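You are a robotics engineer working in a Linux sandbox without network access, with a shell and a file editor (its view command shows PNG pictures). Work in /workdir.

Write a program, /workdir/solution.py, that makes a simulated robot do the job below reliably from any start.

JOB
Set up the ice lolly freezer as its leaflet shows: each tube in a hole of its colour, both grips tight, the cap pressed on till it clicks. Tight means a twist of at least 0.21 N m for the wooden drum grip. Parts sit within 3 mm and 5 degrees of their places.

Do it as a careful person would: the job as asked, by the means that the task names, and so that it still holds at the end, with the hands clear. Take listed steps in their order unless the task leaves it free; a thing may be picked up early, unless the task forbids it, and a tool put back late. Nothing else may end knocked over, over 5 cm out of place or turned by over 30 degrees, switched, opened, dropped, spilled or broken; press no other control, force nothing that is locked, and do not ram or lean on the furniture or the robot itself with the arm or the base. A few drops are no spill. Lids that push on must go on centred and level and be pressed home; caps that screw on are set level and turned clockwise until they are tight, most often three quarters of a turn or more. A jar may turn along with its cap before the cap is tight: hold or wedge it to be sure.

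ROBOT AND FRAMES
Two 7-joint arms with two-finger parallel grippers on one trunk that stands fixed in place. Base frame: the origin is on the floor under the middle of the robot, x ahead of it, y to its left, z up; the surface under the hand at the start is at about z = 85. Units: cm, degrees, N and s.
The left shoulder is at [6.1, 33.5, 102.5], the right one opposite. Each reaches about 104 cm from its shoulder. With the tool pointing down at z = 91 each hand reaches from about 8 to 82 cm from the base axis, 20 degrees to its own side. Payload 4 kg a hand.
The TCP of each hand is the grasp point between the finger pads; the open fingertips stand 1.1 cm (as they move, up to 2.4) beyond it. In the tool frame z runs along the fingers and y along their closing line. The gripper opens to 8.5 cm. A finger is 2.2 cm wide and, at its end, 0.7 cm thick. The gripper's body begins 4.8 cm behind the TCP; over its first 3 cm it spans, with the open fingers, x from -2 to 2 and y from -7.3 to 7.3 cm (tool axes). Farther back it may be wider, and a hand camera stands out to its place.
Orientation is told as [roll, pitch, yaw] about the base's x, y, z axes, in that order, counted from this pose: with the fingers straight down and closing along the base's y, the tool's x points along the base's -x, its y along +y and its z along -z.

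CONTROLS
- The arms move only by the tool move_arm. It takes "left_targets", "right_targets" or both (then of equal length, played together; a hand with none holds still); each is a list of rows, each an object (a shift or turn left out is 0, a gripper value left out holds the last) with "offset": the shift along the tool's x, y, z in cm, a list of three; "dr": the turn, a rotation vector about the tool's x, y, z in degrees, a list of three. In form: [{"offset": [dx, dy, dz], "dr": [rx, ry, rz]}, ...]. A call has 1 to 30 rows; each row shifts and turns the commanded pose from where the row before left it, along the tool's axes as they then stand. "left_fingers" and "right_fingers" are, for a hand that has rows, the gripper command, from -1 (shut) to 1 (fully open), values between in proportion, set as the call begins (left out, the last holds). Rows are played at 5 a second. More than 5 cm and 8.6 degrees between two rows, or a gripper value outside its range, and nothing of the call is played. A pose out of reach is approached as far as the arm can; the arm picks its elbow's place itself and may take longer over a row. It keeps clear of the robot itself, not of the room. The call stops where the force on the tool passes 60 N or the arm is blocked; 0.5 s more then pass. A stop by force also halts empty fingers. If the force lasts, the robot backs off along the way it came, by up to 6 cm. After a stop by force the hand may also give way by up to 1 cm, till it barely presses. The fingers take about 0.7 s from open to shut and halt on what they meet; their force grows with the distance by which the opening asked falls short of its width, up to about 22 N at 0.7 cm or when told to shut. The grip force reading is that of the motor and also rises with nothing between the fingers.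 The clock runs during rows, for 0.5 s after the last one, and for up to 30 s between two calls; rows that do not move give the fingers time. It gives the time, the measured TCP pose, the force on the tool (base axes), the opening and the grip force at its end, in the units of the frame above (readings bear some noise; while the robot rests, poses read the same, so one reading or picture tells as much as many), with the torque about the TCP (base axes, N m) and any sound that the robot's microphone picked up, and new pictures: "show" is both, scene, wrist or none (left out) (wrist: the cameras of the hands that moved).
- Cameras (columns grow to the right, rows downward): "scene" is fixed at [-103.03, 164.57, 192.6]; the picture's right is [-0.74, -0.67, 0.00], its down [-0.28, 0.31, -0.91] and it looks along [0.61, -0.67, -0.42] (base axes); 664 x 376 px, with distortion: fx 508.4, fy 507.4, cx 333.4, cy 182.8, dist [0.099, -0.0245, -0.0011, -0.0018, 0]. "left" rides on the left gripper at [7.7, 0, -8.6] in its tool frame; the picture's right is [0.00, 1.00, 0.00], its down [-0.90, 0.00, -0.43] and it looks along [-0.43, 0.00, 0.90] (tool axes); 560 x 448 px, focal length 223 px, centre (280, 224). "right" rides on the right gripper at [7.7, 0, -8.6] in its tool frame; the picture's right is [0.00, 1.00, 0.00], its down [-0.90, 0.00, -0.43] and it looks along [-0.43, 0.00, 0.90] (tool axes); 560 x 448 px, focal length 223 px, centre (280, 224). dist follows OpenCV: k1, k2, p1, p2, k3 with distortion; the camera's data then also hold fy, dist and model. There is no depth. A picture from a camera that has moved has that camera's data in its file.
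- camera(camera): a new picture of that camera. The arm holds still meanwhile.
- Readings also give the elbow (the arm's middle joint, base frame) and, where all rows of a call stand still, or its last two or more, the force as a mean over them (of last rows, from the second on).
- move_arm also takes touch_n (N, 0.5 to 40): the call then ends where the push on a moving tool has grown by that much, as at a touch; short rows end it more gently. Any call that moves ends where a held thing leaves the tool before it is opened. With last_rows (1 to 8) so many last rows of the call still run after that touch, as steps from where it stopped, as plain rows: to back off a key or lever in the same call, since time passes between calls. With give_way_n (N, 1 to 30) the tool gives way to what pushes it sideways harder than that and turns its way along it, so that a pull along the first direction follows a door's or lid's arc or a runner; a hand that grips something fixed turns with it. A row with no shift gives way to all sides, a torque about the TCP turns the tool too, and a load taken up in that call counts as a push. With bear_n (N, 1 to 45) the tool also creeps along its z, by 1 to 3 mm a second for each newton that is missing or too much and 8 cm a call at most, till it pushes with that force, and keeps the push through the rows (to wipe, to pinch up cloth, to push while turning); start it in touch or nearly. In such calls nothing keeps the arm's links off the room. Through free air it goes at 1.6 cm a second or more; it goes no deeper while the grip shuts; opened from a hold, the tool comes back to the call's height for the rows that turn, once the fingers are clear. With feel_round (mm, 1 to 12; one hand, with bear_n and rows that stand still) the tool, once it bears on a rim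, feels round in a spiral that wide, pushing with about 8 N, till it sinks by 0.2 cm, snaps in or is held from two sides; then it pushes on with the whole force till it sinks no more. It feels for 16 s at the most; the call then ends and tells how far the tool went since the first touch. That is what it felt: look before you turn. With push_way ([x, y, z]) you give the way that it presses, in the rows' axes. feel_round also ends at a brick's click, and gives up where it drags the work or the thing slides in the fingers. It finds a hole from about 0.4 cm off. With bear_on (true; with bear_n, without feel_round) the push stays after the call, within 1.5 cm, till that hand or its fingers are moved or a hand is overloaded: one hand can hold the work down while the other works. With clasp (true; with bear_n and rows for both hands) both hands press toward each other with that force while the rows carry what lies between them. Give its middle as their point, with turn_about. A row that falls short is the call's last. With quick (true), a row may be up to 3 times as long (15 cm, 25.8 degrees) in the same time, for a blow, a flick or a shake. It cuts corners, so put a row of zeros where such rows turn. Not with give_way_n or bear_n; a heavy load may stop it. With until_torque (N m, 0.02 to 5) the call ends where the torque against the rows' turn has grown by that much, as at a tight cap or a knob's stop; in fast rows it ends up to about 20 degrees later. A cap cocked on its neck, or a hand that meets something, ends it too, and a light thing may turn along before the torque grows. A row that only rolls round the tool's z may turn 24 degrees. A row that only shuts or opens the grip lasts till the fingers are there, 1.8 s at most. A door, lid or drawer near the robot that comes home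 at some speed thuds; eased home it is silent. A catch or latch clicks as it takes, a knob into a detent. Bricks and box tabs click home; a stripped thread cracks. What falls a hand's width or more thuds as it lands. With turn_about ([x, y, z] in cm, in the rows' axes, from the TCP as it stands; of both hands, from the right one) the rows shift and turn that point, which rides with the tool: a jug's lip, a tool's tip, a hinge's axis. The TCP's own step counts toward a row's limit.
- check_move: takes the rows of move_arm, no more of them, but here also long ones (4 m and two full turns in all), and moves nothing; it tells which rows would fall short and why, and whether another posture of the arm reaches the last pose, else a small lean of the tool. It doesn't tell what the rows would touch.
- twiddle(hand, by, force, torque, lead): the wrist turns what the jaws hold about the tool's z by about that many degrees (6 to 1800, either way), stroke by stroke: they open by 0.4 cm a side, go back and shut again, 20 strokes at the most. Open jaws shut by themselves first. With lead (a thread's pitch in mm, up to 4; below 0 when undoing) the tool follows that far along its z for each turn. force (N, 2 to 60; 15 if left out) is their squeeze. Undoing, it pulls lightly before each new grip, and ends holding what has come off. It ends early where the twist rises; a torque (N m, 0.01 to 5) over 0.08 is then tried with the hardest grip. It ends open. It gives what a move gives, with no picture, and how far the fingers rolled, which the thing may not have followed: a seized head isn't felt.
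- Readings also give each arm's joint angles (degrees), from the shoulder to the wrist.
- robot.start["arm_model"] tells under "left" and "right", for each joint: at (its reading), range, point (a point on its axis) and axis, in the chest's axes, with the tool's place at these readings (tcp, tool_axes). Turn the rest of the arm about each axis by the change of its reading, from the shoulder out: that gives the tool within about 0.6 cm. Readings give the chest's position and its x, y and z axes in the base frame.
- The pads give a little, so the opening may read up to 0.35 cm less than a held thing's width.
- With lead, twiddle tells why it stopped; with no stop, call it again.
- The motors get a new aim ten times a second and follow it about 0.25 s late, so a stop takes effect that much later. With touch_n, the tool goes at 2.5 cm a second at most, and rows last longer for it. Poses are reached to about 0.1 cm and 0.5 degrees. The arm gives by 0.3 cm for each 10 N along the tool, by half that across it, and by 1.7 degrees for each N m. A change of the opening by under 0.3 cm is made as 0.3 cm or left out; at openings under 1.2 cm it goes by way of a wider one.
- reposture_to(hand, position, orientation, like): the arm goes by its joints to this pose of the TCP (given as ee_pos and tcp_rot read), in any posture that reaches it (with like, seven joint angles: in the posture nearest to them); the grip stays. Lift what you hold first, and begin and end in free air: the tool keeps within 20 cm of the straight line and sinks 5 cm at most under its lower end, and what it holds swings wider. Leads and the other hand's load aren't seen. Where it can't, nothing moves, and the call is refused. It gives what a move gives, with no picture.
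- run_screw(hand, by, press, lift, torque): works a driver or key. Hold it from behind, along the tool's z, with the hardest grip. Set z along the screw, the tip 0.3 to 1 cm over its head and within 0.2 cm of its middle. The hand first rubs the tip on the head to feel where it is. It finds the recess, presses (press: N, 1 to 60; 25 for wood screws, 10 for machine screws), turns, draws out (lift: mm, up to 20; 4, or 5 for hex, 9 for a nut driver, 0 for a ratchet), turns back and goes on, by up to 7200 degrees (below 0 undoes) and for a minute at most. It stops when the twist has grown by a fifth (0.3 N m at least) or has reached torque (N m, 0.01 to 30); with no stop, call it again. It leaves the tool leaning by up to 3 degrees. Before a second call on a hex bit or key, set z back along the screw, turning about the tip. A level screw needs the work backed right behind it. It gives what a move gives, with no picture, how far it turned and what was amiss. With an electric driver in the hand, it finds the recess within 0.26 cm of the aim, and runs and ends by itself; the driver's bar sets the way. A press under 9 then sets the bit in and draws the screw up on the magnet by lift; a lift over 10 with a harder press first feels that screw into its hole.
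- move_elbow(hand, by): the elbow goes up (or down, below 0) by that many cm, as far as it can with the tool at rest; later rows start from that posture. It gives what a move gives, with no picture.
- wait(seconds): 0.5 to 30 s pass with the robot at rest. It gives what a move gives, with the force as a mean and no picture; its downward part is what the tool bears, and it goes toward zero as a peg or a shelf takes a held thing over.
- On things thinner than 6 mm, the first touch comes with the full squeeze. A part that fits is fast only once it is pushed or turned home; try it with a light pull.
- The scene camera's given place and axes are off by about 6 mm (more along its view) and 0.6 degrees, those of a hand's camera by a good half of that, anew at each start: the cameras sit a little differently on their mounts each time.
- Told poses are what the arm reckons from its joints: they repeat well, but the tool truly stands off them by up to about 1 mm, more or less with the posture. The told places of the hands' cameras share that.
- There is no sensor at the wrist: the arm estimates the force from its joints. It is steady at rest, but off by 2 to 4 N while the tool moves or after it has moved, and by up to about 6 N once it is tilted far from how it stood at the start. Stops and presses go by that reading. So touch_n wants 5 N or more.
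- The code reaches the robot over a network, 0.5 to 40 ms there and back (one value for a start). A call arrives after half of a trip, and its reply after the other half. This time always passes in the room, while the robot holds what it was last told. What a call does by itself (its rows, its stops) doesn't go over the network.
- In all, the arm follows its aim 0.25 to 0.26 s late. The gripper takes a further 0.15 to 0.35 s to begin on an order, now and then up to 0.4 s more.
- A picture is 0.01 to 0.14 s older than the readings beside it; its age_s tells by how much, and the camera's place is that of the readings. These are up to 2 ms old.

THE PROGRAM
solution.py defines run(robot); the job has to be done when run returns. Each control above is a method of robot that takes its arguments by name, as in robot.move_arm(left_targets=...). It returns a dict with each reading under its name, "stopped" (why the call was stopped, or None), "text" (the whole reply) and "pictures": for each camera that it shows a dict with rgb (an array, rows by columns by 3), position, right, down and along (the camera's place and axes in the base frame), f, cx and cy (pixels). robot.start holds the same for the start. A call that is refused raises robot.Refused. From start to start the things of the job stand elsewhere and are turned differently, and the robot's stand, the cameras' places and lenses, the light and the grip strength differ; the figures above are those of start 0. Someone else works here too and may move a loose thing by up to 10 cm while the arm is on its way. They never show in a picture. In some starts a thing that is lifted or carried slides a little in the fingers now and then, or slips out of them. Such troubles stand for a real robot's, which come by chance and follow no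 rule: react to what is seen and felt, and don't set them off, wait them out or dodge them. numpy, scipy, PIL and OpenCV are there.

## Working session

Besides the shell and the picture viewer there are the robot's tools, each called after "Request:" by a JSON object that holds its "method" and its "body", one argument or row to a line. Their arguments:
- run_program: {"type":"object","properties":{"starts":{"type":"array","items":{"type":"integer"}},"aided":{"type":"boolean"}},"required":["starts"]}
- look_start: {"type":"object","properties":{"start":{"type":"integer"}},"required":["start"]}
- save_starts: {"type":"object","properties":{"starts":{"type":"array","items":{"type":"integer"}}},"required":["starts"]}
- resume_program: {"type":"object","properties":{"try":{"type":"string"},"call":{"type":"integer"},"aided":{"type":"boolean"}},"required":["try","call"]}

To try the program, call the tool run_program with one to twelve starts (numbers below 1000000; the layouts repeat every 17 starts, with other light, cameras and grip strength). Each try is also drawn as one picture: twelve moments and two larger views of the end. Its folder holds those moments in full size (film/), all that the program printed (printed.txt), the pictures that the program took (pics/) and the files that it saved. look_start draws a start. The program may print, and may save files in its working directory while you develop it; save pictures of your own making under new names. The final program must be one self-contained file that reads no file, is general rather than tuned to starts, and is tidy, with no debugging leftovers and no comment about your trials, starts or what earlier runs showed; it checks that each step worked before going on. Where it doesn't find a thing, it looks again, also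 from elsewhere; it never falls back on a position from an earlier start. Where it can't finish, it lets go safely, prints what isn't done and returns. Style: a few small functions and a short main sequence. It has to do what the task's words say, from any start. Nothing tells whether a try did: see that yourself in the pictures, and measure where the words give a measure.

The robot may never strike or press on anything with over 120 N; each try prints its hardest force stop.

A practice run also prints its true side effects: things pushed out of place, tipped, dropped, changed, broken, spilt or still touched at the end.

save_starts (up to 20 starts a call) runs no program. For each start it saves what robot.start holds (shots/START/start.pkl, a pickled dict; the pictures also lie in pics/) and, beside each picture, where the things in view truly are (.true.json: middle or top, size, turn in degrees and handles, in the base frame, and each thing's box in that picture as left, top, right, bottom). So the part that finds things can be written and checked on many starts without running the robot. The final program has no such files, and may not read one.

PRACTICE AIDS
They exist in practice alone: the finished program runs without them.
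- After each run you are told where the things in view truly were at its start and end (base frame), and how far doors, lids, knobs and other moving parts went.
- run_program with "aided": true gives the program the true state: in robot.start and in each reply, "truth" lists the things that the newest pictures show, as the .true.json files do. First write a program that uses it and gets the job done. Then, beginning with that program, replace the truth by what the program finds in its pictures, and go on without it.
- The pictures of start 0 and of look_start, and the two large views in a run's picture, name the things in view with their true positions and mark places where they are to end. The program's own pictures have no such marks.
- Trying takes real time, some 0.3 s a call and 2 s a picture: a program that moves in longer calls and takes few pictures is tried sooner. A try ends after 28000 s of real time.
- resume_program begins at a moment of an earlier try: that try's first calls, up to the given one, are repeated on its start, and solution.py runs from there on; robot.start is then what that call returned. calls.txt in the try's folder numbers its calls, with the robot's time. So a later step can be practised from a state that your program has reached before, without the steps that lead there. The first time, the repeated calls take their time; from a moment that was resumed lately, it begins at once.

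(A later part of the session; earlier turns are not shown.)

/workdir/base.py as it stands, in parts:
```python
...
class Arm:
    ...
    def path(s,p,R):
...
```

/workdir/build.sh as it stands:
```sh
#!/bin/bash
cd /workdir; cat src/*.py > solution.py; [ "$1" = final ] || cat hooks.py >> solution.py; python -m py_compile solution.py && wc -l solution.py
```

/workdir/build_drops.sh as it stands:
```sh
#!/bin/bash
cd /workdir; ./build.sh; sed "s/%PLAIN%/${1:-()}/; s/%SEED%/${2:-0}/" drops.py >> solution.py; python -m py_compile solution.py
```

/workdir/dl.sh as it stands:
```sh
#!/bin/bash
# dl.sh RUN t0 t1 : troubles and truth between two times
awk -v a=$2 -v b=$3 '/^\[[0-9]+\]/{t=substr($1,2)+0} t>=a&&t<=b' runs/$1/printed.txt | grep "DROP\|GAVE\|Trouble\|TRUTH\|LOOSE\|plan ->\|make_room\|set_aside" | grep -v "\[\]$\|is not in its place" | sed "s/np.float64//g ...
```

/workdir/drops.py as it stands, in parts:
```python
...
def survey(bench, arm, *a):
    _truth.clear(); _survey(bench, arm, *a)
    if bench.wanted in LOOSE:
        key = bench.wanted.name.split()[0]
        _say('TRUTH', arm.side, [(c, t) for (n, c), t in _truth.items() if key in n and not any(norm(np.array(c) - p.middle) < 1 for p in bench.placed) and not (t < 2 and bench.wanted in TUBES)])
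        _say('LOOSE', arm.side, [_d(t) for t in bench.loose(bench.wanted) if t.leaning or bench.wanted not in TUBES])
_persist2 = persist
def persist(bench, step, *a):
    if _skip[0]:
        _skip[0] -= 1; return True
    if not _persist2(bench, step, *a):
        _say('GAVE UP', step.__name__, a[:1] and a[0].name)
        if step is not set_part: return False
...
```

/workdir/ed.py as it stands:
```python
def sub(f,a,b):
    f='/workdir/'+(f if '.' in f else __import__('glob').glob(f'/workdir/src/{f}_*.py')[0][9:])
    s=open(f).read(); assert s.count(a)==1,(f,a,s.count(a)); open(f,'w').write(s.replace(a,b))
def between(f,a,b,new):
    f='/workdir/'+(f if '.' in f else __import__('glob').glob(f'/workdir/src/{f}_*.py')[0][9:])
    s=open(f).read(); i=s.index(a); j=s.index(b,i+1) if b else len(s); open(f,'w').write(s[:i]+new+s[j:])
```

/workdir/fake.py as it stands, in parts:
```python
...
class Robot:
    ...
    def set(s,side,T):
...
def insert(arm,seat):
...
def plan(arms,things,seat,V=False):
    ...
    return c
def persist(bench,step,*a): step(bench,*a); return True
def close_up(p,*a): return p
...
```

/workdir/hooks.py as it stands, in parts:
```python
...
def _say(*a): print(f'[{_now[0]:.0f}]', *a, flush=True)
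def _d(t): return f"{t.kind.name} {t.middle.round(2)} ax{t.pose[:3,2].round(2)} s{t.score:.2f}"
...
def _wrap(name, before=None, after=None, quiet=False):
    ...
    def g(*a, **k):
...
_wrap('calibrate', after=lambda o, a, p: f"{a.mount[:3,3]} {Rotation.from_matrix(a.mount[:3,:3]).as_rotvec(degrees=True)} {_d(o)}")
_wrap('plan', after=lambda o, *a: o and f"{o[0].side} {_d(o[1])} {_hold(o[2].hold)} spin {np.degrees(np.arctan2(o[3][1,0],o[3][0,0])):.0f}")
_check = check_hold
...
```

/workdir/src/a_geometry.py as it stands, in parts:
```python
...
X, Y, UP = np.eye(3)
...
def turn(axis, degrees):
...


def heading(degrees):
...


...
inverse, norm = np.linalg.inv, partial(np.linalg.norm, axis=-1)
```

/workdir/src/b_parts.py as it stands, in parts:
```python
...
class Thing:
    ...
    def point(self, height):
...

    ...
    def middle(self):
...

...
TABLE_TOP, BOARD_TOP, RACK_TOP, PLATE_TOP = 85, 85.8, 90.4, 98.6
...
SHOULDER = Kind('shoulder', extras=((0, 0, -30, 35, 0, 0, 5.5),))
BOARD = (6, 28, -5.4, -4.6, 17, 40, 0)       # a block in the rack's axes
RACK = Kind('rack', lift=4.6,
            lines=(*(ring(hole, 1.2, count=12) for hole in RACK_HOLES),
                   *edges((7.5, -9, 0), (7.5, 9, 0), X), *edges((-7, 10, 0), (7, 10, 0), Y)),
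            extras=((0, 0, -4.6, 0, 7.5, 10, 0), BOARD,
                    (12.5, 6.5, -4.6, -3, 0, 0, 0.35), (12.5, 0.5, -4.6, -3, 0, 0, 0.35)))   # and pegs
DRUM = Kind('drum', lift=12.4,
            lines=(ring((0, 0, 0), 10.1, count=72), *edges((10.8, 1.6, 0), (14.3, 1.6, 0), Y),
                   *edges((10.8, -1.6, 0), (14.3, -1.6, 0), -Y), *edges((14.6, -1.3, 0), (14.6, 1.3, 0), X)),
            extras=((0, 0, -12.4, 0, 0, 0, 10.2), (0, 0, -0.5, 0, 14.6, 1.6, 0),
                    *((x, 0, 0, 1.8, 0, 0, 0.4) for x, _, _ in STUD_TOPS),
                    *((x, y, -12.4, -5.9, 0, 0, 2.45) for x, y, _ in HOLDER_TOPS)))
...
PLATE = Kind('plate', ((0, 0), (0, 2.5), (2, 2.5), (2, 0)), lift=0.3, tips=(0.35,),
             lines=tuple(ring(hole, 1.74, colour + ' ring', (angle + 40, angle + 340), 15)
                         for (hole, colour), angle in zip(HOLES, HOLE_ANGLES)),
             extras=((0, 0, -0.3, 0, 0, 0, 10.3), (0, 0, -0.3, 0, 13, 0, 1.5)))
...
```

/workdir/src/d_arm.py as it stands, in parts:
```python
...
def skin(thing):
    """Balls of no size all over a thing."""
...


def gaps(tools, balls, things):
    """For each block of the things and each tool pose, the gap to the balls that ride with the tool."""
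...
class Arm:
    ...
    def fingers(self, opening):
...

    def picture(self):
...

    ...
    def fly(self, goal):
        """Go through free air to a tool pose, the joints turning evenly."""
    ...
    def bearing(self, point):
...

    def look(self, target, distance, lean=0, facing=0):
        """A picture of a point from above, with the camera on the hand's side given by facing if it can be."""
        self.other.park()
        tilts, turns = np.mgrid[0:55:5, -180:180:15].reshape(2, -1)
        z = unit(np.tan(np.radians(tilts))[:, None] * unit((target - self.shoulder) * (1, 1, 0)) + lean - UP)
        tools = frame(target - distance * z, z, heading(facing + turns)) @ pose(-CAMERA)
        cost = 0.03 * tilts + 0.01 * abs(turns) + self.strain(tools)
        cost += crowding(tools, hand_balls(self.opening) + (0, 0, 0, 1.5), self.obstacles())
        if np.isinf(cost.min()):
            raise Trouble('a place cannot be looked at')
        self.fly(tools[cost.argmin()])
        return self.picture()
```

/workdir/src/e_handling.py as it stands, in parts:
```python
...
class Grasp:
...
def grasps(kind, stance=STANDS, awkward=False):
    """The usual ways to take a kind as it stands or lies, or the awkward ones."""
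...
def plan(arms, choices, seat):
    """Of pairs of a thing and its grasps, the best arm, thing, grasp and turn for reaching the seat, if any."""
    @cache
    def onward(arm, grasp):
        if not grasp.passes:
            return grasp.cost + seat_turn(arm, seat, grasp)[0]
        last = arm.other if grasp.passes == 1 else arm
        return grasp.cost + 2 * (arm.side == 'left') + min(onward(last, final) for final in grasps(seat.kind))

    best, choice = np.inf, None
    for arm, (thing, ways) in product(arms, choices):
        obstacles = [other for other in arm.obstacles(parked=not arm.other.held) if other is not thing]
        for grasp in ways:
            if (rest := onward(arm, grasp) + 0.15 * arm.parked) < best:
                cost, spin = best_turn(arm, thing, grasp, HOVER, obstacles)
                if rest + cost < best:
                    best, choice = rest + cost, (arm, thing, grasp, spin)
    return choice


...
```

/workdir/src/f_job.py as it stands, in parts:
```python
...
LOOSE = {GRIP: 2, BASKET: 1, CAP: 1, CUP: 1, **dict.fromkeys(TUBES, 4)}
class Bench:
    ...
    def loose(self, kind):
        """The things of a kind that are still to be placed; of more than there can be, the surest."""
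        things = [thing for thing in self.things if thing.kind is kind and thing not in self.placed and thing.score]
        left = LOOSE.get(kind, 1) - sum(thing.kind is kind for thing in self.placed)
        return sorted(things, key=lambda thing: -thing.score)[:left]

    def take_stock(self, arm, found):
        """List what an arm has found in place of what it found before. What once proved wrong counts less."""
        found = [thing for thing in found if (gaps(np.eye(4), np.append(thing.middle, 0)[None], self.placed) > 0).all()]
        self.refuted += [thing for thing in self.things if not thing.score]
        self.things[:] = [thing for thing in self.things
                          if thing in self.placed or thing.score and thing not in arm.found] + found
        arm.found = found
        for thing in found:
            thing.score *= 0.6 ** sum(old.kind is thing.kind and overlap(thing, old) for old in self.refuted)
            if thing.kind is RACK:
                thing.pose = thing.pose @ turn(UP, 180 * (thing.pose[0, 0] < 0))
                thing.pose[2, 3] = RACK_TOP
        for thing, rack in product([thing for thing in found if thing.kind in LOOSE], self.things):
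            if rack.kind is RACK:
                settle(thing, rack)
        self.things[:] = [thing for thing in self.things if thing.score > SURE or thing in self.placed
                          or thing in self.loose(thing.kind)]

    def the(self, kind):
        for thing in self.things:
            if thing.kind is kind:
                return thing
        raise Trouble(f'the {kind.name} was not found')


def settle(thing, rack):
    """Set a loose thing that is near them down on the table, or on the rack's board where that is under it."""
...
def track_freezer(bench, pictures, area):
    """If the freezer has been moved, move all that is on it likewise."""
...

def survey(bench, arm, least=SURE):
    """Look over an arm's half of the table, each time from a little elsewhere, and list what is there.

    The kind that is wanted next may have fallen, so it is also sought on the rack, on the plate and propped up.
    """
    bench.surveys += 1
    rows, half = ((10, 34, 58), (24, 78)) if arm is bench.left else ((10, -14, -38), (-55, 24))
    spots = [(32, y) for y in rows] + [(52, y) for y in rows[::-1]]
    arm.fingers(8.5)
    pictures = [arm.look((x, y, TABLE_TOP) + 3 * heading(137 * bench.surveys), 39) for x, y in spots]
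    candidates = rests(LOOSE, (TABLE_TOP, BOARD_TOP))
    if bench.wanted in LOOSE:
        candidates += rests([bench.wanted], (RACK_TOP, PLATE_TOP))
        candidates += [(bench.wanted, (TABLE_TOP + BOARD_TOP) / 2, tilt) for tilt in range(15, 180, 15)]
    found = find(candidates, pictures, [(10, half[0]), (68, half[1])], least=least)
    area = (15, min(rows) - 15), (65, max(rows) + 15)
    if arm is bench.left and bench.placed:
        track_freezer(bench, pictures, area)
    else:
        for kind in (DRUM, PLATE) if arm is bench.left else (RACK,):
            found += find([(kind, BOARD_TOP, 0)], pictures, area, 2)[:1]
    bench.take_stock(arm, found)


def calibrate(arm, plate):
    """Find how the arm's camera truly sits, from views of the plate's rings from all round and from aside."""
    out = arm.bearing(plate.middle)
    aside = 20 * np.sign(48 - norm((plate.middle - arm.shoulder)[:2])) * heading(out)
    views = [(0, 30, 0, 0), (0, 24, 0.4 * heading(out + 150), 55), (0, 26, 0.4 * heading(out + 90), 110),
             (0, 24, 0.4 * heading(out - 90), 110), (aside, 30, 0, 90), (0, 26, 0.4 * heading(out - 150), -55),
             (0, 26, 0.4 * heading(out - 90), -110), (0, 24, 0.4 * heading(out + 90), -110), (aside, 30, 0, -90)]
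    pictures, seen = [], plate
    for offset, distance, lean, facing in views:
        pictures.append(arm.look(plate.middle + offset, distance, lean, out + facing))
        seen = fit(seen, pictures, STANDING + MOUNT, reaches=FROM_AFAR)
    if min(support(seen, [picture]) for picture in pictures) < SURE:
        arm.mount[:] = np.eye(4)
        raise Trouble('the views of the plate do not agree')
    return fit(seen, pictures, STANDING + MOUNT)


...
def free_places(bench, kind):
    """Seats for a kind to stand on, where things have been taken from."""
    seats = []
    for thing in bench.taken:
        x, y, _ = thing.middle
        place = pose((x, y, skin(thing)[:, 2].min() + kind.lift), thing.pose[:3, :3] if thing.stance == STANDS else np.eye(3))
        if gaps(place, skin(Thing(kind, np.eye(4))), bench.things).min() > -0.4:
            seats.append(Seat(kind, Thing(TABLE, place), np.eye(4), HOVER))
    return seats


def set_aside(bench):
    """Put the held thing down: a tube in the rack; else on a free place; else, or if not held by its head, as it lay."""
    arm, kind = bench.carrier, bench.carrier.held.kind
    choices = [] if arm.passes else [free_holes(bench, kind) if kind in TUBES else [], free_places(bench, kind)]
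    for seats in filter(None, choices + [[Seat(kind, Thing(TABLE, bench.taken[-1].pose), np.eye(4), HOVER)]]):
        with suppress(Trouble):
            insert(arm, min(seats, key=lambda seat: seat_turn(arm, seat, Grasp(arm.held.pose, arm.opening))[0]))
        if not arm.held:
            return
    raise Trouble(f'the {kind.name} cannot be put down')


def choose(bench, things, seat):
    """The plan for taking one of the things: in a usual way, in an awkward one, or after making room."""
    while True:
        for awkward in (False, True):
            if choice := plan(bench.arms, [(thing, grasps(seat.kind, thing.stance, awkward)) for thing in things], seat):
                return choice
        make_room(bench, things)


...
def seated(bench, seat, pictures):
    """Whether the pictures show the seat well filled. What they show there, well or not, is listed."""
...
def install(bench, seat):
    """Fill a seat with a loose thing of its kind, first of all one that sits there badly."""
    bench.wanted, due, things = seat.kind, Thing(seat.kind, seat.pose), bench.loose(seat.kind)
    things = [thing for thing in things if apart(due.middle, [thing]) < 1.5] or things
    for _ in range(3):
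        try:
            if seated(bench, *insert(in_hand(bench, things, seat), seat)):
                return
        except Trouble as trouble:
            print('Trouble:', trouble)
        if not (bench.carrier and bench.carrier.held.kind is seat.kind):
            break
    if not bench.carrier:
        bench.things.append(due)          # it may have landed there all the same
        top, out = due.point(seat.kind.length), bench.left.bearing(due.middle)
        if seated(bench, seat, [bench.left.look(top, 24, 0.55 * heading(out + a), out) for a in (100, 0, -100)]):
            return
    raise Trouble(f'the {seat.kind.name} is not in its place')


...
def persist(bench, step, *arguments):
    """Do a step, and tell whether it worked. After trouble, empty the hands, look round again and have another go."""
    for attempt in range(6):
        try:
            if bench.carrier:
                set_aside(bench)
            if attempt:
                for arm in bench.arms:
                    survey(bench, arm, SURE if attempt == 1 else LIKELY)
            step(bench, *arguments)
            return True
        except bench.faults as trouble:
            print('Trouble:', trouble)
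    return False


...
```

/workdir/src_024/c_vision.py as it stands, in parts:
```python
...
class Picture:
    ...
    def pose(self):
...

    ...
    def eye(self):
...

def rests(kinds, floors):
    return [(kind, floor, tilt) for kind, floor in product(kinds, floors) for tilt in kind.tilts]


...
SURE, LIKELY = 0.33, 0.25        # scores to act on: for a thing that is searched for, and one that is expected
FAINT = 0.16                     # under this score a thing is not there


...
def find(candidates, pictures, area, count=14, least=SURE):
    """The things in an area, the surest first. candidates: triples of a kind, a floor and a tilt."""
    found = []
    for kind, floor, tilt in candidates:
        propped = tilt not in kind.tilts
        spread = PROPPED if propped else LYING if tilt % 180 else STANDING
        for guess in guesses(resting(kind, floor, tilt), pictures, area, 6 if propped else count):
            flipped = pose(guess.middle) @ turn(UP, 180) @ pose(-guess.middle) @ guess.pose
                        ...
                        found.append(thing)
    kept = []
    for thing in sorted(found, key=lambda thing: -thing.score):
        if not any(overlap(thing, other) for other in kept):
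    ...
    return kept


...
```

View /workdir/o1.png

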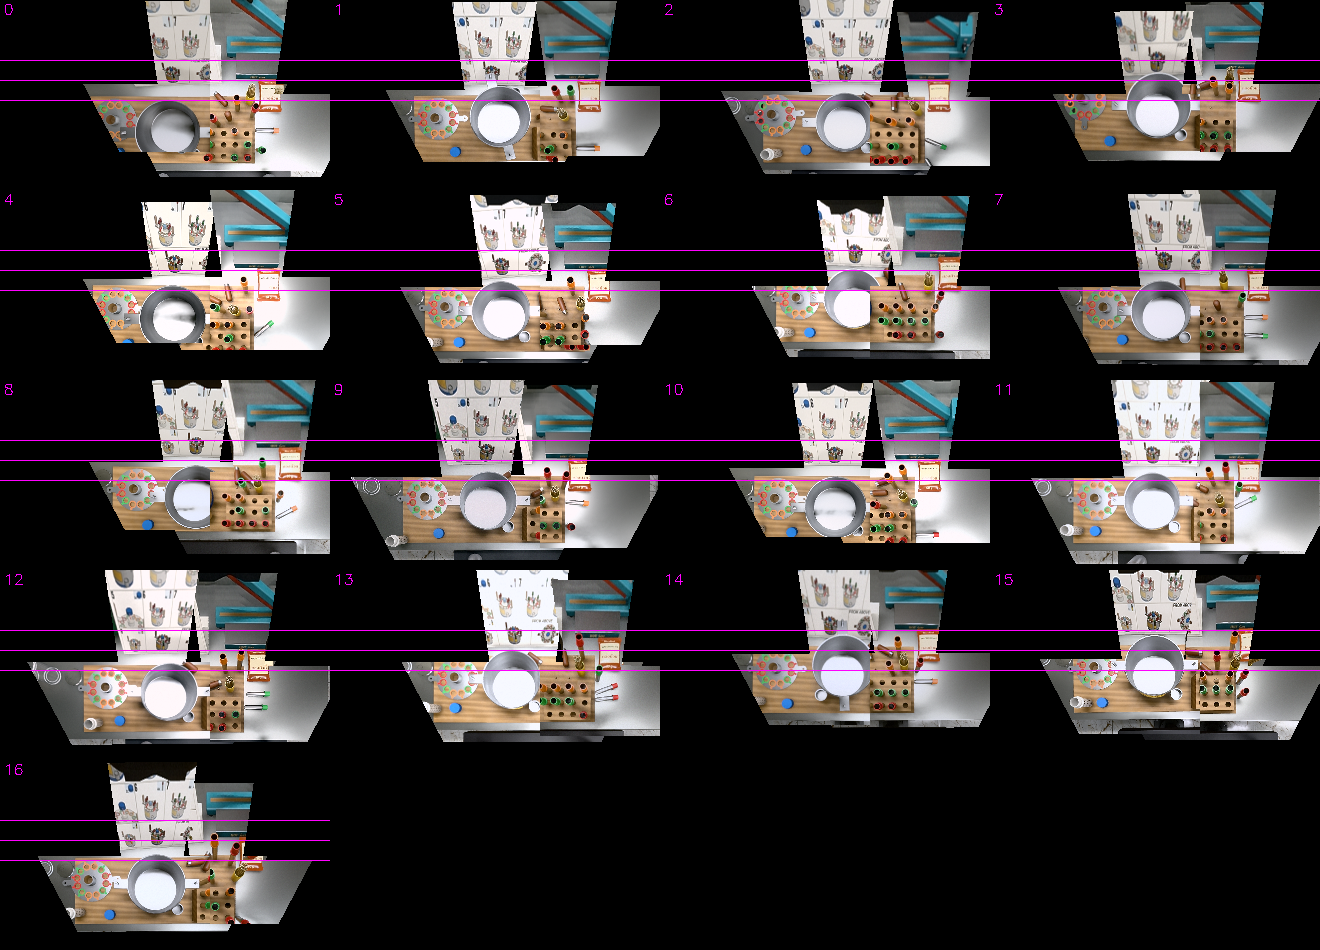

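```bash
cd /workdir && cat > e33.py <<'EOF'
from ed import *
sub('b',"""BOARD = (6, 28, -5.4, -4.6, 17, 40, 0)       # a block in the rack's axes
""","""BOARD = (6, 28, -5.4, -4.6, 17, 40, 0)       # blocks in the rack's axes: the board that it stands on,
BACKDROP = (47, 28, -5.4, 15, 15, 80, 0)     # and the leaflet and all else behind that
""")
sub('b',"extras=((0, 0, -4.6, 0, 7.5, 10, 0), BOARD,","extras=((0, 0, -4.6, 0, 7.5, 10, 0), BOARD, BACKDROP,")
sub('c',"""FAINT = 0.16                     # under this score a thing is not there
""","""CERTAIN, FAINT = 0.42, 0.16      # over the one a thing needs no closer look; under the other it is not there
""")
sub('c','''def rests(kinds, floors):
    return [(kind, floor, tilt) for kind, floor in product(kinds, floors) for tilt in kind.tilts]
''','''def rests(kinds, floors=(TABLE_TOP, BOARD_TOP)):
    return [(kind, floor, tilt) for kind, floor in product(kinds, floors) for tilt in kind.tilts]


def landings(kind):
    """The other ways in which a part may come to rest if it falls: on the rack, on the plate, or propped up."""
    floors = (TABLE_TOP + BOARD_TOP) / 2, (BOARD_TOP + RACK_TOP) / 2
    return rests([kind], (RACK_TOP, PLATE_TOP)) + list(product([kind], floors, range(15, 180, 15)))
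''')
between('c','''    kept = []
''',None,'''    return distinct(found)


def overlap(one, other):
    """Whether the axes of two things run so near each other that only one of them can be real."""
    a, b = (thing.point(np.linspace(1, thing.kind.length - 1, 12)[:, None]) for thing in (one, other))
    return norm(a[:, None] - b).min() < 0.6 * (one.kind.girth + other.kind.girth)


def distinct(things):
    """The things, the surest first, but for those that overlap a surer one."""
    kept = []
    for thing in sorted(things, key=lambda thing: -thing.score):
        if not any(overlap(thing, other) for other in kept):
            kept.append(thing)
    return kept
''')
sub('d','''        self.fly(tools[cost.argmin()])
        return self.picture()
''','''        self.fly(tools[cost.argmin()])
        return self.picture()

    def look_round(self, target, lean):
        """Close pictures of a point from three sides."""
        out = self.bearing(target)
        return [self.look(target, 24, lean * heading(out + side), out) for side in (100, 0, -100)]
''')
sub('e',"""        for grasp in ways:
            if (rest := onward(arm, grasp) + 0.15 * arm.parked) < best:""","""        for grasp in ways:
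            if (rest := onward(arm, grasp) + 0.15 * arm.parked + 10 * max(CERTAIN - thing.score, 0)) < best:""")
sub('f',"""        top, out = due.point(seat.kind.length), bench.left.bearing(due.middle)
        if seated(bench, seat, [bench.left.look(top, 24, 0.55 * heading(out + a), out) for a in (100, 0, -100)]):""","""        if seated(bench, seat, bench.left.look_round(due.point(seat.kind.length), 0.55)):""")
between('f','    def take_stock','    def the(','''    def trust(self, thing):
        """A thing's score, less for each time that it proved wrong."""
        return thing.score * 0.6 ** sum(old.kind is thing.kind and overlap(thing, old) for old in self.refuted)

    def take_stock(self, arm, found):
        """List what an arm has found in place of what it found before."""
        found = [thing for thing in found if (gaps(np.eye(4), np.append(thing.middle, 0)[None], self.placed) > 0).all()]
        self.things[:] = [thing for thing in self.things
                          if thing in self.placed or thing.score and thing not in arm.found] + found
        arm.found = found
        for thing in found:
            thing.score = self.trust(thing)
            if thing.kind is RACK:
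                thing.pose = thing.pose @ turn(UP, 180 * (thing.pose[0, 0] < 0))
                thing.pose[2, 3] = RACK_TOP
        for thing, rack in product([thing for thing in found if thing.kind in LOOSE], self.things):
            if rack.kind is RACK:
                settle(thing, rack)
        small = [thing for thing in self.things if thing.kind in LOOSE and thing not in self.placed]
        self.things[:] = [thing for thing in self.things if thing not in small] + distinct(small)
        self.things[:] = [thing for thing in self.things if thing.score > SURE or thing in self.placed
                          or thing in self.loose(thing.kind)]

''')
between('f','def survey','def calibrate','''def look_closer(bench, arm, found):
    """What was found, with the likeliest doubtful things of the wanted kind as close pictures have them."""
    doubtful = [thing for thing in found if thing.kind is bench.wanted and thing.score < CERTAIN]
    for thing in sorted(doubtful, key=bench.trust)[-4:]:
        with suppress(Trouble):
            candidates, area = rests(LOOSE) + landings(thing.kind), thing.middle[:2] + [[-4], [4]]
            seen = find(candidates, arm.look_round(thing.middle, 0.35), area, 3, LIKELY)
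            found = distinct([other for other in found if other is not thing] + seen)
            bench.refuted += [thing] * all(other.kind is not thing.kind for other in seen)
    return found


def survey(bench, arm, hard=False):
    """Look over an arm's half of the table, each time from a little elsewhere, and list what is there.

    The kind that is wanted next may have fallen. A hard search goes farther out and heeds fainter signs.
    """
    bench.surveys += 1
    bench.refuted += [thing for thing in bench.things if not thing.score and thing not in bench.refuted]
    rows, half = ((10, 34, 58, 82)[:3 + hard], (24, 78 + 24 * hard)) if arm is bench.left else ((10, -14, -38), (-55, 24))
    spots = [(32, y) for y in rows] + [(52, y) for y in rows[::-1]]
    arm.fingers(8.5)
    pictures = [arm.look((x, y, TABLE_TOP) + 3 * heading(137 * bench.surveys), 39) for x, y in spots]
    candidates = rests(LOOSE) + (landings(bench.wanted) if bench.wanted in LOOSE else [])
    found = find(candidates, pictures, [(10, half[0]), (68, half[1])], least=LIKELY if hard else SURE)
    found, area = look_closer(bench, arm, found), [(15, min(rows) - 15), (65, max(rows) + 15)]
    if arm is bench.left and bench.placed:
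        track_freezer(bench, pictures, area)
    else:
        for kind in (DRUM, PLATE) if arm is bench.left else (RACK,):
            found += find([(kind, BOARD_TOP, 0)], pictures, area, 2)[:1]
    bench.take_stock(arm, found)


''')
sub('f',"survey(bench, arm, SURE if attempt == 1 else LIKELY)","survey(bench, arm, attempt > 1)")
sub('f',"for attempt in range(6):","for attempt in range(8):")
EOF
python e33.py; awk 'length>120{print FILENAME": "FNR}' src/*.py; grep -n "SURE, LIKELY" -A2 src/c_vision.py
```

```text
src/f_job.py: 100
src/f_job.py: 185
src/f_job.py: 192
src/f_job.py: 207
266:SURE, LIKELY = 0.33, 0.25        # scores to act on: for a thing that is searched for, and one that is expected
267-CERTAIN, FAINT = 0.42, 0.16      # over the one a thing needs no closer look; under the other it is not there
268-
```

```bash
cd /workdir && cat > e34.py <<'EOF'
from ed import *
sub('f',"return sorted(things, key=lambda thing: -thing.score)[:left]","return sorted(things, key=self.trust, reverse=True)[:left]")
between('f','    def take_stock','    def the(','''    def take_stock(self, arm, found):
        """List what an arm has found in place of what it found before."""
        self.refuted += [thing for thing in self.things if not thing.score]
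        found = [thing for thing in found if (gaps(np.eye(4), np.append(thing.middle, 0)[None], self.placed) > 0).all()]
        things = [thing for thing in self.things if thing in self.placed or thing.score and thing not in arm.found]
        things, arm.found = things + found, found
        small = [thing for thing in things if thing.kind in LOOSE and thing not in self.placed]
        for rack in (thing for thing in things if thing.kind is RACK):
            rack.pose = rack.pose @ turn(UP, 180 * (rack.pose[0, 0] < 0))
            rack.pose[2, 3] = RACK_TOP
            for thing in small:
                settle(thing, rack)
        self.things[:] = [thing for thing in things if thing not in small] + distinct(small)
        self.things[:] = [thing for thing in self.things
                          if self.trust(thing) > SURE or thing in self.placed + self.loose(thing.kind)]

''')
between('f','def look_closer','def calibrate','''def look_closer(bench, arm):
    """Look again, from near by, at the likeliest of the arm's finds of the wanted kind that are in doubt."""
    doubtful = [thing for thing in arm.found if thing.kind is bench.wanted and thing.score < CERTAIN]
    for thing in sorted(doubtful, key=bench.trust)[-4:]:
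        with suppress(Trouble):
            candidates, area = rests(LOOSE) + landings(thing.kind), thing.middle[:2] + [[-4], [4]]
            seen = find(candidates, arm.look_round(thing.middle, 0.35), area, 3, LIKELY)
            if all(other.kind is not thing.kind for other in seen):
                bench.refuted.append(thing)
            bench.take_stock(arm, [other for other in arm.found if other is not thing] + seen)


def survey(bench, arm, hard=False):
    """Look over an arm's half of the table, each time from a little elsewhere, and list what is there.

    A small part that is wanted may have fallen. A hard search goes farther out and heeds fainter signs.
    """
    bench.surveys += 1
    rows = (10, 34, 58, 82)[:3 + hard] if arm is bench.left else (10, -14, -38)
    half = (24, rows[-1] + 20) if arm is bench.left else (-55, 24)
    spots = [(32, y) for y in rows] + [(52, y) for y in rows[::-1]]
    arm.fingers(8.5)
    pictures = [arm.look((x, y, TABLE_TOP) + 3 * heading(137 * bench.surveys), 39) for x, y in spots]
    candidates = rests(LOOSE) + (landings(bench.wanted) if bench.wanted in LOOSE else [])
    found = find(candidates, pictures, [(10, half[0]), (68, half[1])], least=LIKELY if hard else SURE)
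    area = (15, min(rows) - 15), (65, max(rows) + 15)
    if arm is bench.left and bench.placed:
        track_freezer(bench, pictures, area)
    else:
        for kind in (DRUM, PLATE) if arm is bench.left else (RACK,):
            found += find([(kind, BOARD_TOP, 0)], pictures, area, 2)[:1]
    bench.take_stock(arm, found)
    if bench.wanted in LOOSE:
        look_closer(bench, arm)


''')
sub('f',"""        place = pose((x, y, skin(thing)[:, 2].min() + kind.lift), thing.pose[:3, :3] if thing.stance == STANDS else np.eye(3))
""","""        axes = np.eye(3) if thing.leaning or thing.stance == UPTURNED else thing.pose[:3, :3]
        place = pose((x, y, skin(thing)[:, 2].min() + kind.lift), axes)
""")
sub('f','''"""Put the held thing down: a tube in the rack; else on a free place; else, or if not held by its head, as it lay."""''','''"""Put the held thing down: if held by its head, in the rack (a tube) or on a free place; else as it lay."""''')
sub('f',"""            if choice := plan(bench.arms, [(thing, grasps(seat.kind, thing.stance, awkward)) for thing in things], seat):
""","""            choices = [(thing, grasps(seat.kind, thing.stance, awkward)) for thing in things]
            if choice := plan(bench.arms, choices, seat):
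""")
EOF
python e34.py; awk 'length>120{print FILENAME": "FNR}' src/*.py; cat >> hooks.py <<'EOF'
_find = find
def find(candidates, pictures, area, count=14, least=SURE):
    out = _find(candidates, pictures, area, count, least)
    if count == 3: _say('CLOSER', np.mean(area, 0), [_d(t) for t in out], 'pics', [p.n for p in pictures])
    return out
_wrap('look_closer', before=lambda b, a: str([_d(t) for t in a.found if t.kind is b.wanted and t.score < CERTAIN]))
_wrap('hand_over', before=lambda g, s: f'{g.side} passes {g.passes}')
EOF
sed -i 's/{_hold(o\[2\].hold)} spin/{_hold(o[2].hold)} p{o[2].passes} spin/' hooks.py
sed -i 's/"DROP\\|GAVE/"CLOSER\\|look_closer\\|DROP\\|GAVE/' dl.sh
export OMP_NUM_THREADS=1 && (python fake.py 0 1 2 3 4 5 6 7 8 > n1.txt 2>&1 & python fake.py 9 10 11 12 13 14 15 16 > n2.txt 2>&1; wait); diff <(cat base1.txt base2.txt | sed 's/ cpu.*//') <(cat n1.txt n2.txt | sed 's/ cpu.*//') | cut -c1-240
```

```text
2c2
< 0 l l r:gri~-90/0.5 l:gri0/0.4 l l:cap0/0.6 l l l l l l l l l l l r:ora~90/0.6 l:ora0/0.1 r
---
> 0 l l r:gri~-90/0.6 l:gri0/0.4 l l:cap0/0.6 l l l l l l l l l l l r:ora~90/0.6 l:ora0/0.1 r
10c10,11
< 4 l r:gri~-90/0.5 l:gri0/0.4 r:gri~-90/0.7 l:gri0/0.4 l l l l l>1.2 l l l l r:gre~-90/0.7 l:gre0/0.1 l l l r l
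---
> 4 l r:gri~-90/0.5 l:gri0/0.4 r:gri~-90/0.8 l:gri0/0.4 l l l l l>1.2 l l l l r:gre~-90/0.7 l:gre0/0.1 l l l r l
> solution:590: UserWarning: Gimbal lock detected. Setting third angle to zero since it is not possible to uniquely determine all angles.
12c13
< 5 l r:gri~-90/0.5 l:gri0/0.4 r(RACK) r:gri~90/0.8 l:gri-30/1.9 l l l l l>1.2 l l l l l l l l r r
---
> 5 l r:gri~-90/0.5 l:gri0/0.4 r:gri~105*/1.1 l:gri180/0.1 r:gri~0/0.2 l l l l l>1.2 l l l l l l l l r r
14c15
< 6 l r:gri~-90/0.5 l:gri0/0.4 r:gri~90/0.6 l:gri0/0.4 l l:cap0/0.5 r r r r r l l r l l r r r
---
> 6 l r:gri~-90/0.5 l:gri0/0.4 r:gri~105/0.4 l:gri0/0.2 l l:cap0/0.5 r r r r r l l r l l r r r
16c17
< 7 l l r:gri~90/0.6 l:gri0/0.4 l l l l l>1.2 l l l l r:gre~90/0.7 l:gre0/0.1 l l l r:ora~-90/0.6 l:ora0/0.1 r
---
> 7 l l r:gri~90/0.8 l:gri0/0.4 l l l l l>1.2 l l l l r:gre~90/0.7 l:gre0/0.1 l l l r:ora~-90/0.6 l:ora0/0.1 r
20c21
< 9 l r:gri~120/0.5 l:gri~0/0.1 r:gri~105/1.3 l:gri0/0.2 l l l l l>1.2 l>1.2 l l l l l l l r:ora~90/0.6 l:ora0/0.1 l
---
> 9 l r:gri~-90/0.4 l:gri0/0.4 r:gri~105/1.3 l:gri0/0.2 l l l l l>1.2 l>1.2 l l l l l l l r:ora~90/0.6 l:ora0/0.1 l
24c25
< 11 l r:gri~-90/0.5 l:gri0/0.4 r:gri~-75/1.0 l:gri0/0.3 l l l l l>1.2 l l l l r:gre~90/0.6 l:gre0/0.1 l l l l l
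---
> 11 l r:gri~-90/0.5 l:gri0/0.4 r:gri~-75/1.0 l:gri0/0.3 l l l l l l l l l r:gre~90/0.6 l:gre0/0.1 l l l l l
26c27
< 12 l r:gri~-75/0.5 l:gri0/0.3 r:gri~105/0.5 l:gri-30/1.2 l l:cap0/0.6 l l l>1.2 l l l r:gre~90/0.6 l:gre0/0.1 r:gre~-90/0.6 l:gre0/0.1 l l l l l
---
> 12 l r:gri~-75/0.5 l:gri0/0.3 r:gri~90/1.1 l:gri0/1.2 l l:cap0/0.6 l l l>1.2 l l l r:gre~90/0.6 l:gre0/0.1 r:gre~-90/0.6 l:gre0/0.1 l l l l l
28c29
< 13 l r:gri~-90/0.9 l:gri0/0.4 r:gri~105/0.8 l:gri0/0.2 l l r l r:red~90/1.1 l:red20/0.0 r:red~-75/0.7 l:red20/0.1 l l l r l l l r r
---
> 13 l r:gri~105/0.8 l:gri0/0.2 r:gri~90/1.1 l:gri0/0.4 l l r l r:red~90/1.1 l:red20/0.0 r:red~-75/0.7 l:red20/0.1 l l l r l l l r r
```

```bash
cd /workdir && export OMP_NUM_THREADS=1 && sed 's/^def persist(bench,step,\*a): step(bench,\*a); return True/def persist(bench,step,*a):\n    if step is set_part and a[0] in (GRIP,CUP):\n        bench.wanted=a[0]\n        for arm in bench.arms: survey(bench,arm,True)\n    step(bench,*a); return True\nCERTAIN=0.9/' fake.py > fake2.py && python fake2.py 2 5 2>&1 | cut -c1-250
python - <<'EOF'
import sys; sys.path.insert(0,'/workdir')
from ed import *
sub('drops.py',"""        _say('LOOSE', arm.side,""","""        _off.update(c for (n, c), t in _truth.items() if key in n and c[2] < 80)
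        _say('LOOSE', arm.side,""")
sub('drops.py',"""_persist2 = persist
def persist(bench, step, *a):
    if _skip[0]:
        _skip[0] -= 1; return True
    if not _persist2(bench, step, *a):
""","""        if arm.side == 'right' and _off and all(t.score < 0.4 for t in bench.loose(bench.wanted)): raise Lost
class Lost(Exception): pass
_off = set(); _kind = [None]
_persist2 = persist
def persist(bench, step, *a):
    if _skip[0]:
        _skip[0] -= 1; return True
    if step is set_part and a[0] is not _kind[0]: _off.clear(); _kind[0] = a[0]
    try: ok = _persist2(bench, step, *a)
    except Lost: ok = False; _say('GAVE UP (off the table)')
    if not ok:
""")
EOF
./build_drops.sh "()" 1; cp -r src src_025
```

```text
The freezer is set up.
2 l r:gri~90/0.7 l:gri0/0.4 r:gri~-90/0.7 l:gri0/0.4 l r l l l l l l r:gre~90/0.8 l:gre0/0.1 r:gre~-120/0.9 l:gre~0/0.1 l l r r r cpu 30 calls 466 travel 905
solution:590: UserWarning: Gimbal lock detected. Setting third angle to zero since it is not possible to uniquely determine all angles.
The freezer is set up.
5 l r:gri~-90/0.5 l:gri0/0.4 r:gri~105*/1.1 l:gri180/0.1 r:gri~0/0.2 l l l l l>1.2 l l l l l l l l l r cpu 31 calls 470 travel 898
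1524 solution.py
```

Request:
{"method": "run_program", "body": {
  "starts": [90,97,108,109,110,111,112,116,117,118],
  "aided": true
}}

```text
start 90: the program ran to its end; ended at 1612 s after 716 calls; force stops 0; side effects: none; picture: runs/025_start90/film.png
truly, at the start (base frame, cm): ice lolly drum middle [34.9, 18.0, 92.9], turned -90.0 degrees; tube plate middle [40.5, 46.0, 86.9], turned -90.0 degrees; red lolly tube middle [37.9, -2.8, 91.3], turned -22.0 degrees; green lolly tube middle [28.0, -2.5, 91.3], turned -90.0 degrees; orange lolly tube middle [48.1, -16.4, 91.3], turned 86.0 degrees; orange lolly tube middle [33.0, -7.5, 91.3], turned -90.0 degrees; green lolly tube middle [28.0, -7.5, 91.3], turned -90.0 degrees; red lolly tube middle [23.0, -7.5, 91.3], turned -90.0 degrees; red lolly tube middle [23.0, -12.5, 91.3], turned -90.0 degrees; green lolly tube middle [28.0, -12.5, 91.3], turned -90.0 degrees; orange lolly tube middle [33.0, -12.5, 91.3], turned -90.0 degrees; orange lolly tube middle [35.9, -21.4, 91.3], turned 68.0 degrees; green lolly tube middle [24.3, -23.2, 90.5], turned 54.0 degrees; red lolly tube middle [30.1, -21.2, 91.3], turned 35.0 degrees; salt basket middle [23.7, 50.0, 89.6], turned -90.0 degrees; yellow stick cup middle [41.8, -20.0, 91.3], turned 25.0 degrees
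truly, at the end (base frame, cm): ice lolly drum middle [34.4, 18.0, 92.9], turned -87.0 degrees; tube plate middle [35.0, 17.9, 99.4], turned 92.0 degrees; red lolly tube middle [36.9, -9.5, 87.1], turned -7.0 degrees; green lolly tube middle [28.0, -2.5, 91.3], turned -90.0 degrees; orange lolly tube middle [48.1, -16.4, 91.3], turned 86.0 degrees; orange lolly tube middle [33.0, -7.5, 91.3], turned -90.0 degrees; green lolly tube middle [28.0, -7.5, 91.3], turned -90.0 degrees; red lolly tube middle [23.0, -7.5, 91.3], turned -90.0 degrees; red lolly tube middle [23.0, -12.5, 91.3], turned -90.0 degrees; green lolly tube middle [28.0, -12.5, 91.3], turned -90.0 degrees; orange lolly tube middle [33.0, -12.5, 91.3], turned -90.0 degrees; orange lolly tube middle [35.9, -21.4, 91.3], turned 68.0 degrees; green lolly tube middle [24.3, -23.2, 90.5], turned 54.0 degrees; red lolly tube middle [30.1, -21.2, 91.3], turned 35.0 degrees; salt basket middle [35.0, 17.9, 98.4], turned -35.0 degrees; yellow stick cup middle [41.8, -20.0, 91.3], turned 25.0 degrees
                                                                                                                                                                                                                                                                                                                                                                                                                                                                                                                                                                                                                                                                                                                                                                                                                                                                                                                                                                                                                                                                                                                                                                                                                                                                                                                                                                             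                                                                                                                                                                                                                                                                                                                                                                                                                                                                                                                                                                                                                                                                                                                                                                                                                                                                                                                                                                                                                                                                                                                                                                                                           
END 1612.2

start 97: the program ran to its end; ended at 4167 s after 1944 calls; force stops 0; side effects: none; picture: runs/025_start97/film.png
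truly, at the start (base frame, cm): ice lolly drum middle [34.9, 23.0, 92.9], turned -90.0 degrees; tube plate middle [40.5, 51.0, 86.9], turned -90.0 degrees; red lolly tube middle [23.0, 2.5, 91.3], turned -90.0 degrees; green lolly tube middle [28.0, 2.5, 91.3], turned -90.0 degrees; orange lolly tube middle [33.0, 2.5, 91.3], turned -90.0 degrees; orange lolly tube middle [48.8, -7.8, 91.3], turned -15.0 degrees; green lolly tube middle [38.0, -23.6, 86.3], turned 180.0 degrees; red lolly tube middle [23.0, -2.5, 91.3], turned -90.0 degrees; red lolly tube middle [23.0, -7.5, 91.3], turned -90.0 degrees; green lolly tube middle [31.5, -22.5, 86.3], turned 3.0 degrees; orange lolly tube middle [50.4, -14.4, 91.3], turned -28.0 degrees; orange lolly tube middle [39.1, 2.6, 91.3], turned 101.0 degrees; green lolly tube middle [28.0, -12.5, 91.3], turned -90.0 degrees; red lolly tube middle [28.0, -7.5, 91.3], turned -17.0 degrees; salt basket middle [23.7, 55.0, 89.6], turned -90.0 degrees; yellow stick cup middle [40.6, -10.1, 91.3], turned 94.0 degrees
truly, at the end (base frame, cm): ice lolly drum middle [34.9, 23.0, 92.9], turned -90.0 degrees; tube plate middle [35.6, 22.9, 99.4], turned 90.0 degrees; red lolly tube middle [37.4, 29.9, 95.6], turned -14.0 degrees; green lolly tube middle [40.8, 28.0, 95.6], turned -91.0 degrees; orange lolly tube middle [42.6, 20.9, 95.6], turned -96.0 degrees; orange lolly tube middle [42.7, 24.8, 95.6], turned 12.0 degrees; green lolly tube middle [30.5, 28.0, 95.6], turned 136.0 degrees; red lolly tube middle [37.5, 15.9, 95.6], turned -118.0 degrees; red lolly tube middle [33.8, 30.0, 95.6], turned -76.0 degrees; green lolly tube middle [30.5, 17.8, 95.6], turned -15.0 degrees; orange lolly tube middle [28.6, 24.9, 95.6],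 turned 66.0 degrees; orange lolly tube middle [35.6, -3.1, 87.1], turned 178.0 degrees; green lolly tube middle [40.7, 17.6, 95.6], turned -89.0 degrees; red lolly tube middle [33.8, 16.0, 95.6], turned 37.0 degrees; salt basket middle [35.7, 22.8, 98.4], turned 171.0 degrees; yellow stick cup middle [26.7, 14.2, 95.7], turned -73.0 degrees
                                                                                                                                                                                                                                                                                                                                                                                                                                                                                                                                                                                                                                                                                                                                                                                                                                                                                                                                                                                                                                                                                                                                                                                                                                                                                                                                                                                                                                                                                                                                                                                                                                                                                                                                                                                                                                                                                                                                                                                                                                                                                                                                        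                                                                                                                                                                                                                                                                                                                                                                                                                                                
END 4166.8

start 108: the program ran to its end; ended at 4876 s after 2250 calls; force stops 0; side effects: lolly cap is still touched; picture: runs/025_start108/film.png
truly, at the start (base frame, cm): ice lolly drum middle [39.9, 8.0, 92.9], turned -90.0 degrees; tube plate middle [45.5, 36.0, 86.9], turned -90.0 degrees; red lolly tube middle [42.7, -33.2, 90.5], turned 0.0 degrees; green lolly tube middle [33.0, -12.5, 91.3], turned -90.0 degrees; orange lolly tube middle [38.0, -12.5, 91.3], turned -90.0 degrees; orange lolly tube middle [38.0, -17.5, 91.3], turned -90.0 degrees; green lolly tube middle [33.0, -17.5, 91.3], turned -90.0 degrees; red lolly tube middle [28.0, -17.5, 91.3], turned -90.0 degrees; red lolly tube middle [28.0, -22.5, 91.3], turned -90.0 degrees; green lolly tube middle [33.0, -22.5, 91.3], turned -90.0 degrees; orange lolly tube middle [38.0, -22.5, 91.3], turned -90.0 degrees; orange lolly tube middle [37.9, -31.1, 91.3], turned -22.0 degrees; green lolly tube middle [33.0, -27.5, 91.3], turned -90.0 degrees; red lolly tube middle [28.2, -33.2, 90.5], turned -105.0 degrees; salt basket middle [28.7, 40.0, 89.6], turned -90.0 degrees; yellow stick cup middle [49.2, -28.7, 91.3], turned -13.0 degrees
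truly, at the end (base frame, cm): ice lolly drum middle [39.9, 8.0, 92.9], turned -90.0 degrees; tube plate middle [40.5, 8.0, 99.4], turned -90.0 degrees; red lolly tube middle [42.3, 0.9, 95.6], turned -48.0 degrees; green lolly tube middle [45.7, 13.1, 95.6], turned 20.0 degrees; orange lolly tube middle [35.8, 5.1, 99.7], turned -114.0 degrees; orange lolly tube middle [33.4, 9.8, 95.6], turned 175.0 degrees; green lolly tube middle [35.3, 13.1, 95.6], turned 60.0 degrees; red lolly tube middle [42.3, 15.1, 95.6], turned -46.0 degrees; red lolly tube middle [38.4, 15.1, 95.6], turned -56.0 degrees; green lolly tube middle [35.4, 2.8, 95.6], turned -110.0 degrees; orange lolly tube middle [47.5, 9.9, 95.6], turned -98.0 degrees; green lolly tube middle [45.6, 2.8, 95.6], turned -7.0 degrees; red lolly tube middle [38.6, 1.1, 95.6], turned -76.0 degrees; salt basket middle [40.5, 8.2, 98.4], turned -85.0 degrees; yellow stick cup middle [31.6, -0.8, 95.7], turned -75.0 degrees; wooden drum grip middle [40.5, -5.0, 102.5], turned 16.0 degrees
                                                                                                                                                                                                                                                                                                                                                                                                                                                                                                                                                                                                                                                                                                                                                                                                                                                                                                                                                                                                                                                                                                                                                                                                                                                                                                                                                                                          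                                                                                                                                                                                                                                                                                                                                                                                                                                                                                                                                                                                                                                                                                                                                                                                                                                                                                                                                                                                                                                                                                                                                                                                              
END 4876.3

start 109: the program ran to its end; ended at 6464 s after 3004 calls; force stops 0; side effects: none; picture: runs/025_start109/film.png
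truly, at the start (base frame, cm): ice lolly drum middle [34.9, 18.0, 92.9], turned -90.0 degrees; tube plate middle [40.5, 46.0, 86.9], turned -90.0 degrees; red lolly tube middle [23.0, -2.5, 91.3], turned -90.0 degrees; green lolly tube middle [28.0, -2.5, 91.3], turned -90.0 degrees; orange lolly tube middle [36.6, -1.5, 91.3], turned -168.0 degrees; orange lolly tube middle [33.0, -7.5, 91.3], turned -90.0 degrees; green lolly tube middle [28.0, -7.5, 91.3], turned -90.0 degrees; red lolly tube middle [23.0, -7.5, 91.3], turned -90.0 degrees; red lolly tube middle [23.0, -12.5, 91.3], turned -90.0 degrees; green lolly tube middle [41.8, -19.6, 91.3], turned 61.0 degrees; orange lolly tube middle [33.0, -12.5, 91.3], turned -90.0 degrees; orange lolly tube middle [36.3, -27.5, 86.3], turned -3.0 degrees; green lolly tube middle [27.5, -27.5, 86.3], turned 177.0 degrees; red lolly tube middle [23.0, -17.5, 91.3], turned -90.0 degrees; salt basket middle [24.8, 56.2, 89.6], turned 91.0 degrees; yellow stick cup middle [50.8, -12.3, 91.3], turned 172.0 degrees
truly, at the end (base frame, cm): ice lolly drum middle [34.9, 18.0, 92.9], turned -90.0 degrees; tube plate middle [35.4, 18.0, 99.4], turned 90.0 degrees; red lolly tube middle [33.4, 25.0, 95.6], turned -89.0 degrees; green lolly tube middle [40.4, 12.8, 95.6], turned 145.0 degrees; orange lolly tube middle [28.3, 20.0, 95.6], turned -43.0 degrees; orange lolly tube middle [42.4, 15.9, 95.6], turned -140.0 degrees; green lolly tube middle [40.6, 23.0, 95.6], turned 61.0 degrees; red lolly tube middle [37.4, 24.9, 95.6], turned -41.0 degrees; red lolly tube middle [33.6, 11.0, 95.6], turned -93.0 degrees; green lolly tube middle [30.3, 23.2, 95.6], turned 125.0 degrees; orange lolly tube middle [42.7, 19.8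, 95.6], turned -60.0 degrees; orange lolly tube middle [37.1, -27.5, 86.3], turned -7.0 degrees; green lolly tube middle [34.7, -28.7, 86.3], turned -170.0 degrees; red lolly tube middle [37.2, 11.0, 95.6], turned -164.0 degrees; salt basket middle [35.5, 18.0, 98.4], turned -87.0 degrees; yellow stick cup middle [53.5, -1.3, 86.9], turned -180.0 degrees
                                                                                                                                                                                                                                                                                                                                                                                                                                                                                                                                                                                                                                                                                                                                                                                                                                                                                                                                                                                                                                                                                                                                                                                                                                                                                                                                                                                                                                                                                                                                                                                                                                                                                                                                                                                                                                                                                                                                                                                                                                                                                                                          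                                                                                                                                                                                                                                                                                                                                                                                                                                                              
END 6463.6

start 110: the program ran to its end; ended at 2222 s after 1119 calls; force stops 0; side effects: lolly basket on the floor; picture: runs/025_start110/film.png
truly, at the start (base frame, cm): ice lolly drum middle [39.9, 8.0, 92.9], turned -90.0 degrees; tube plate middle [45.5, 36.0, 86.9], turned -90.0 degrees; red lolly tube middle [28.0, -12.5, 91.3], turned -90.0 degrees; green lolly tube middle [51.3, -26.2, 91.3], turned 59.0 degrees; orange lolly tube middle [38.0, -12.5, 91.3], turned -90.0 degrees; orange lolly tube middle [38.0, -17.5, 91.3], turned -90.0 degrees; green lolly tube middle [33.0, -17.5, 91.3], turned -90.0 degrees; red lolly tube middle [28.0, -17.5, 91.3], turned -90.0 degrees; red lolly tube middle [28.0, -22.5, 91.3], turned -90.0 degrees; green lolly tube middle [43.5, -18.4, 91.3], turned -123.0 degrees; orange lolly tube middle [33.3, -37.2, 86.3], turned 18.0 degrees; orange lolly tube middle [39.5, -33.2, 90.5], turned 178.0 degrees; green lolly tube middle [33.0, -27.5, 91.3], turned -90.0 degrees; red lolly tube middle [28.0, -27.5, 91.3], turned -90.0 degrees; salt basket middle [27.0, 47.6, 89.6], turned -178.0 degrees; yellow stick cup middle [44.8, -24.0, 91.3], turned 0.0 degrees
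truly, at the end (base frame, cm): ice lolly drum middle [39.9, 8.0, 92.9], turned -90.0 degrees; tube plate middle [40.6, 8.0, 99.4], turned 90.0 degrees; red lolly tube middle [42.4, 1.0, 95.6], turned 40.0 degrees; green lolly tube middle [35.5, 2.9, 95.6], turned 16.0 degrees; orange lolly tube middle [47.7, 9.7, 95.6], turned -92.0 degrees; green lolly tube middle [45.9, 13.1, 95.6], turned 59.0 degrees; green lolly tube middle [35.5, 13.3, 95.6], turned 118.0 degrees; orange lolly tube middle [33.5, 6.1, 95.6], turned 165.0 degrees; orange lolly tube middle [33.5, 10.1, 95.6], turned 98.0 degrees; green lolly tube middle [45.5, 2.8, 95.6], turned -29.0 degrees; red lolly tube middle [38.5, 1.0, 95.6], turned 83.0 degrees; yellow stick cup middle [31.7, -0.8, 95.7], turned -66.0 degrees; wooden drum grip middle [40.5, -5.0, 102.5], turned 92.0 degrees; blue basket cap middle [28.7, 30.0, 86.7], turned 90.0 degrees; cookie can lid middle [52.0, 75.0, 95.2], turned 90.0 degrees; empty cookie can middle [52.0, 64.0, 90.0], turned 90.0 degrees
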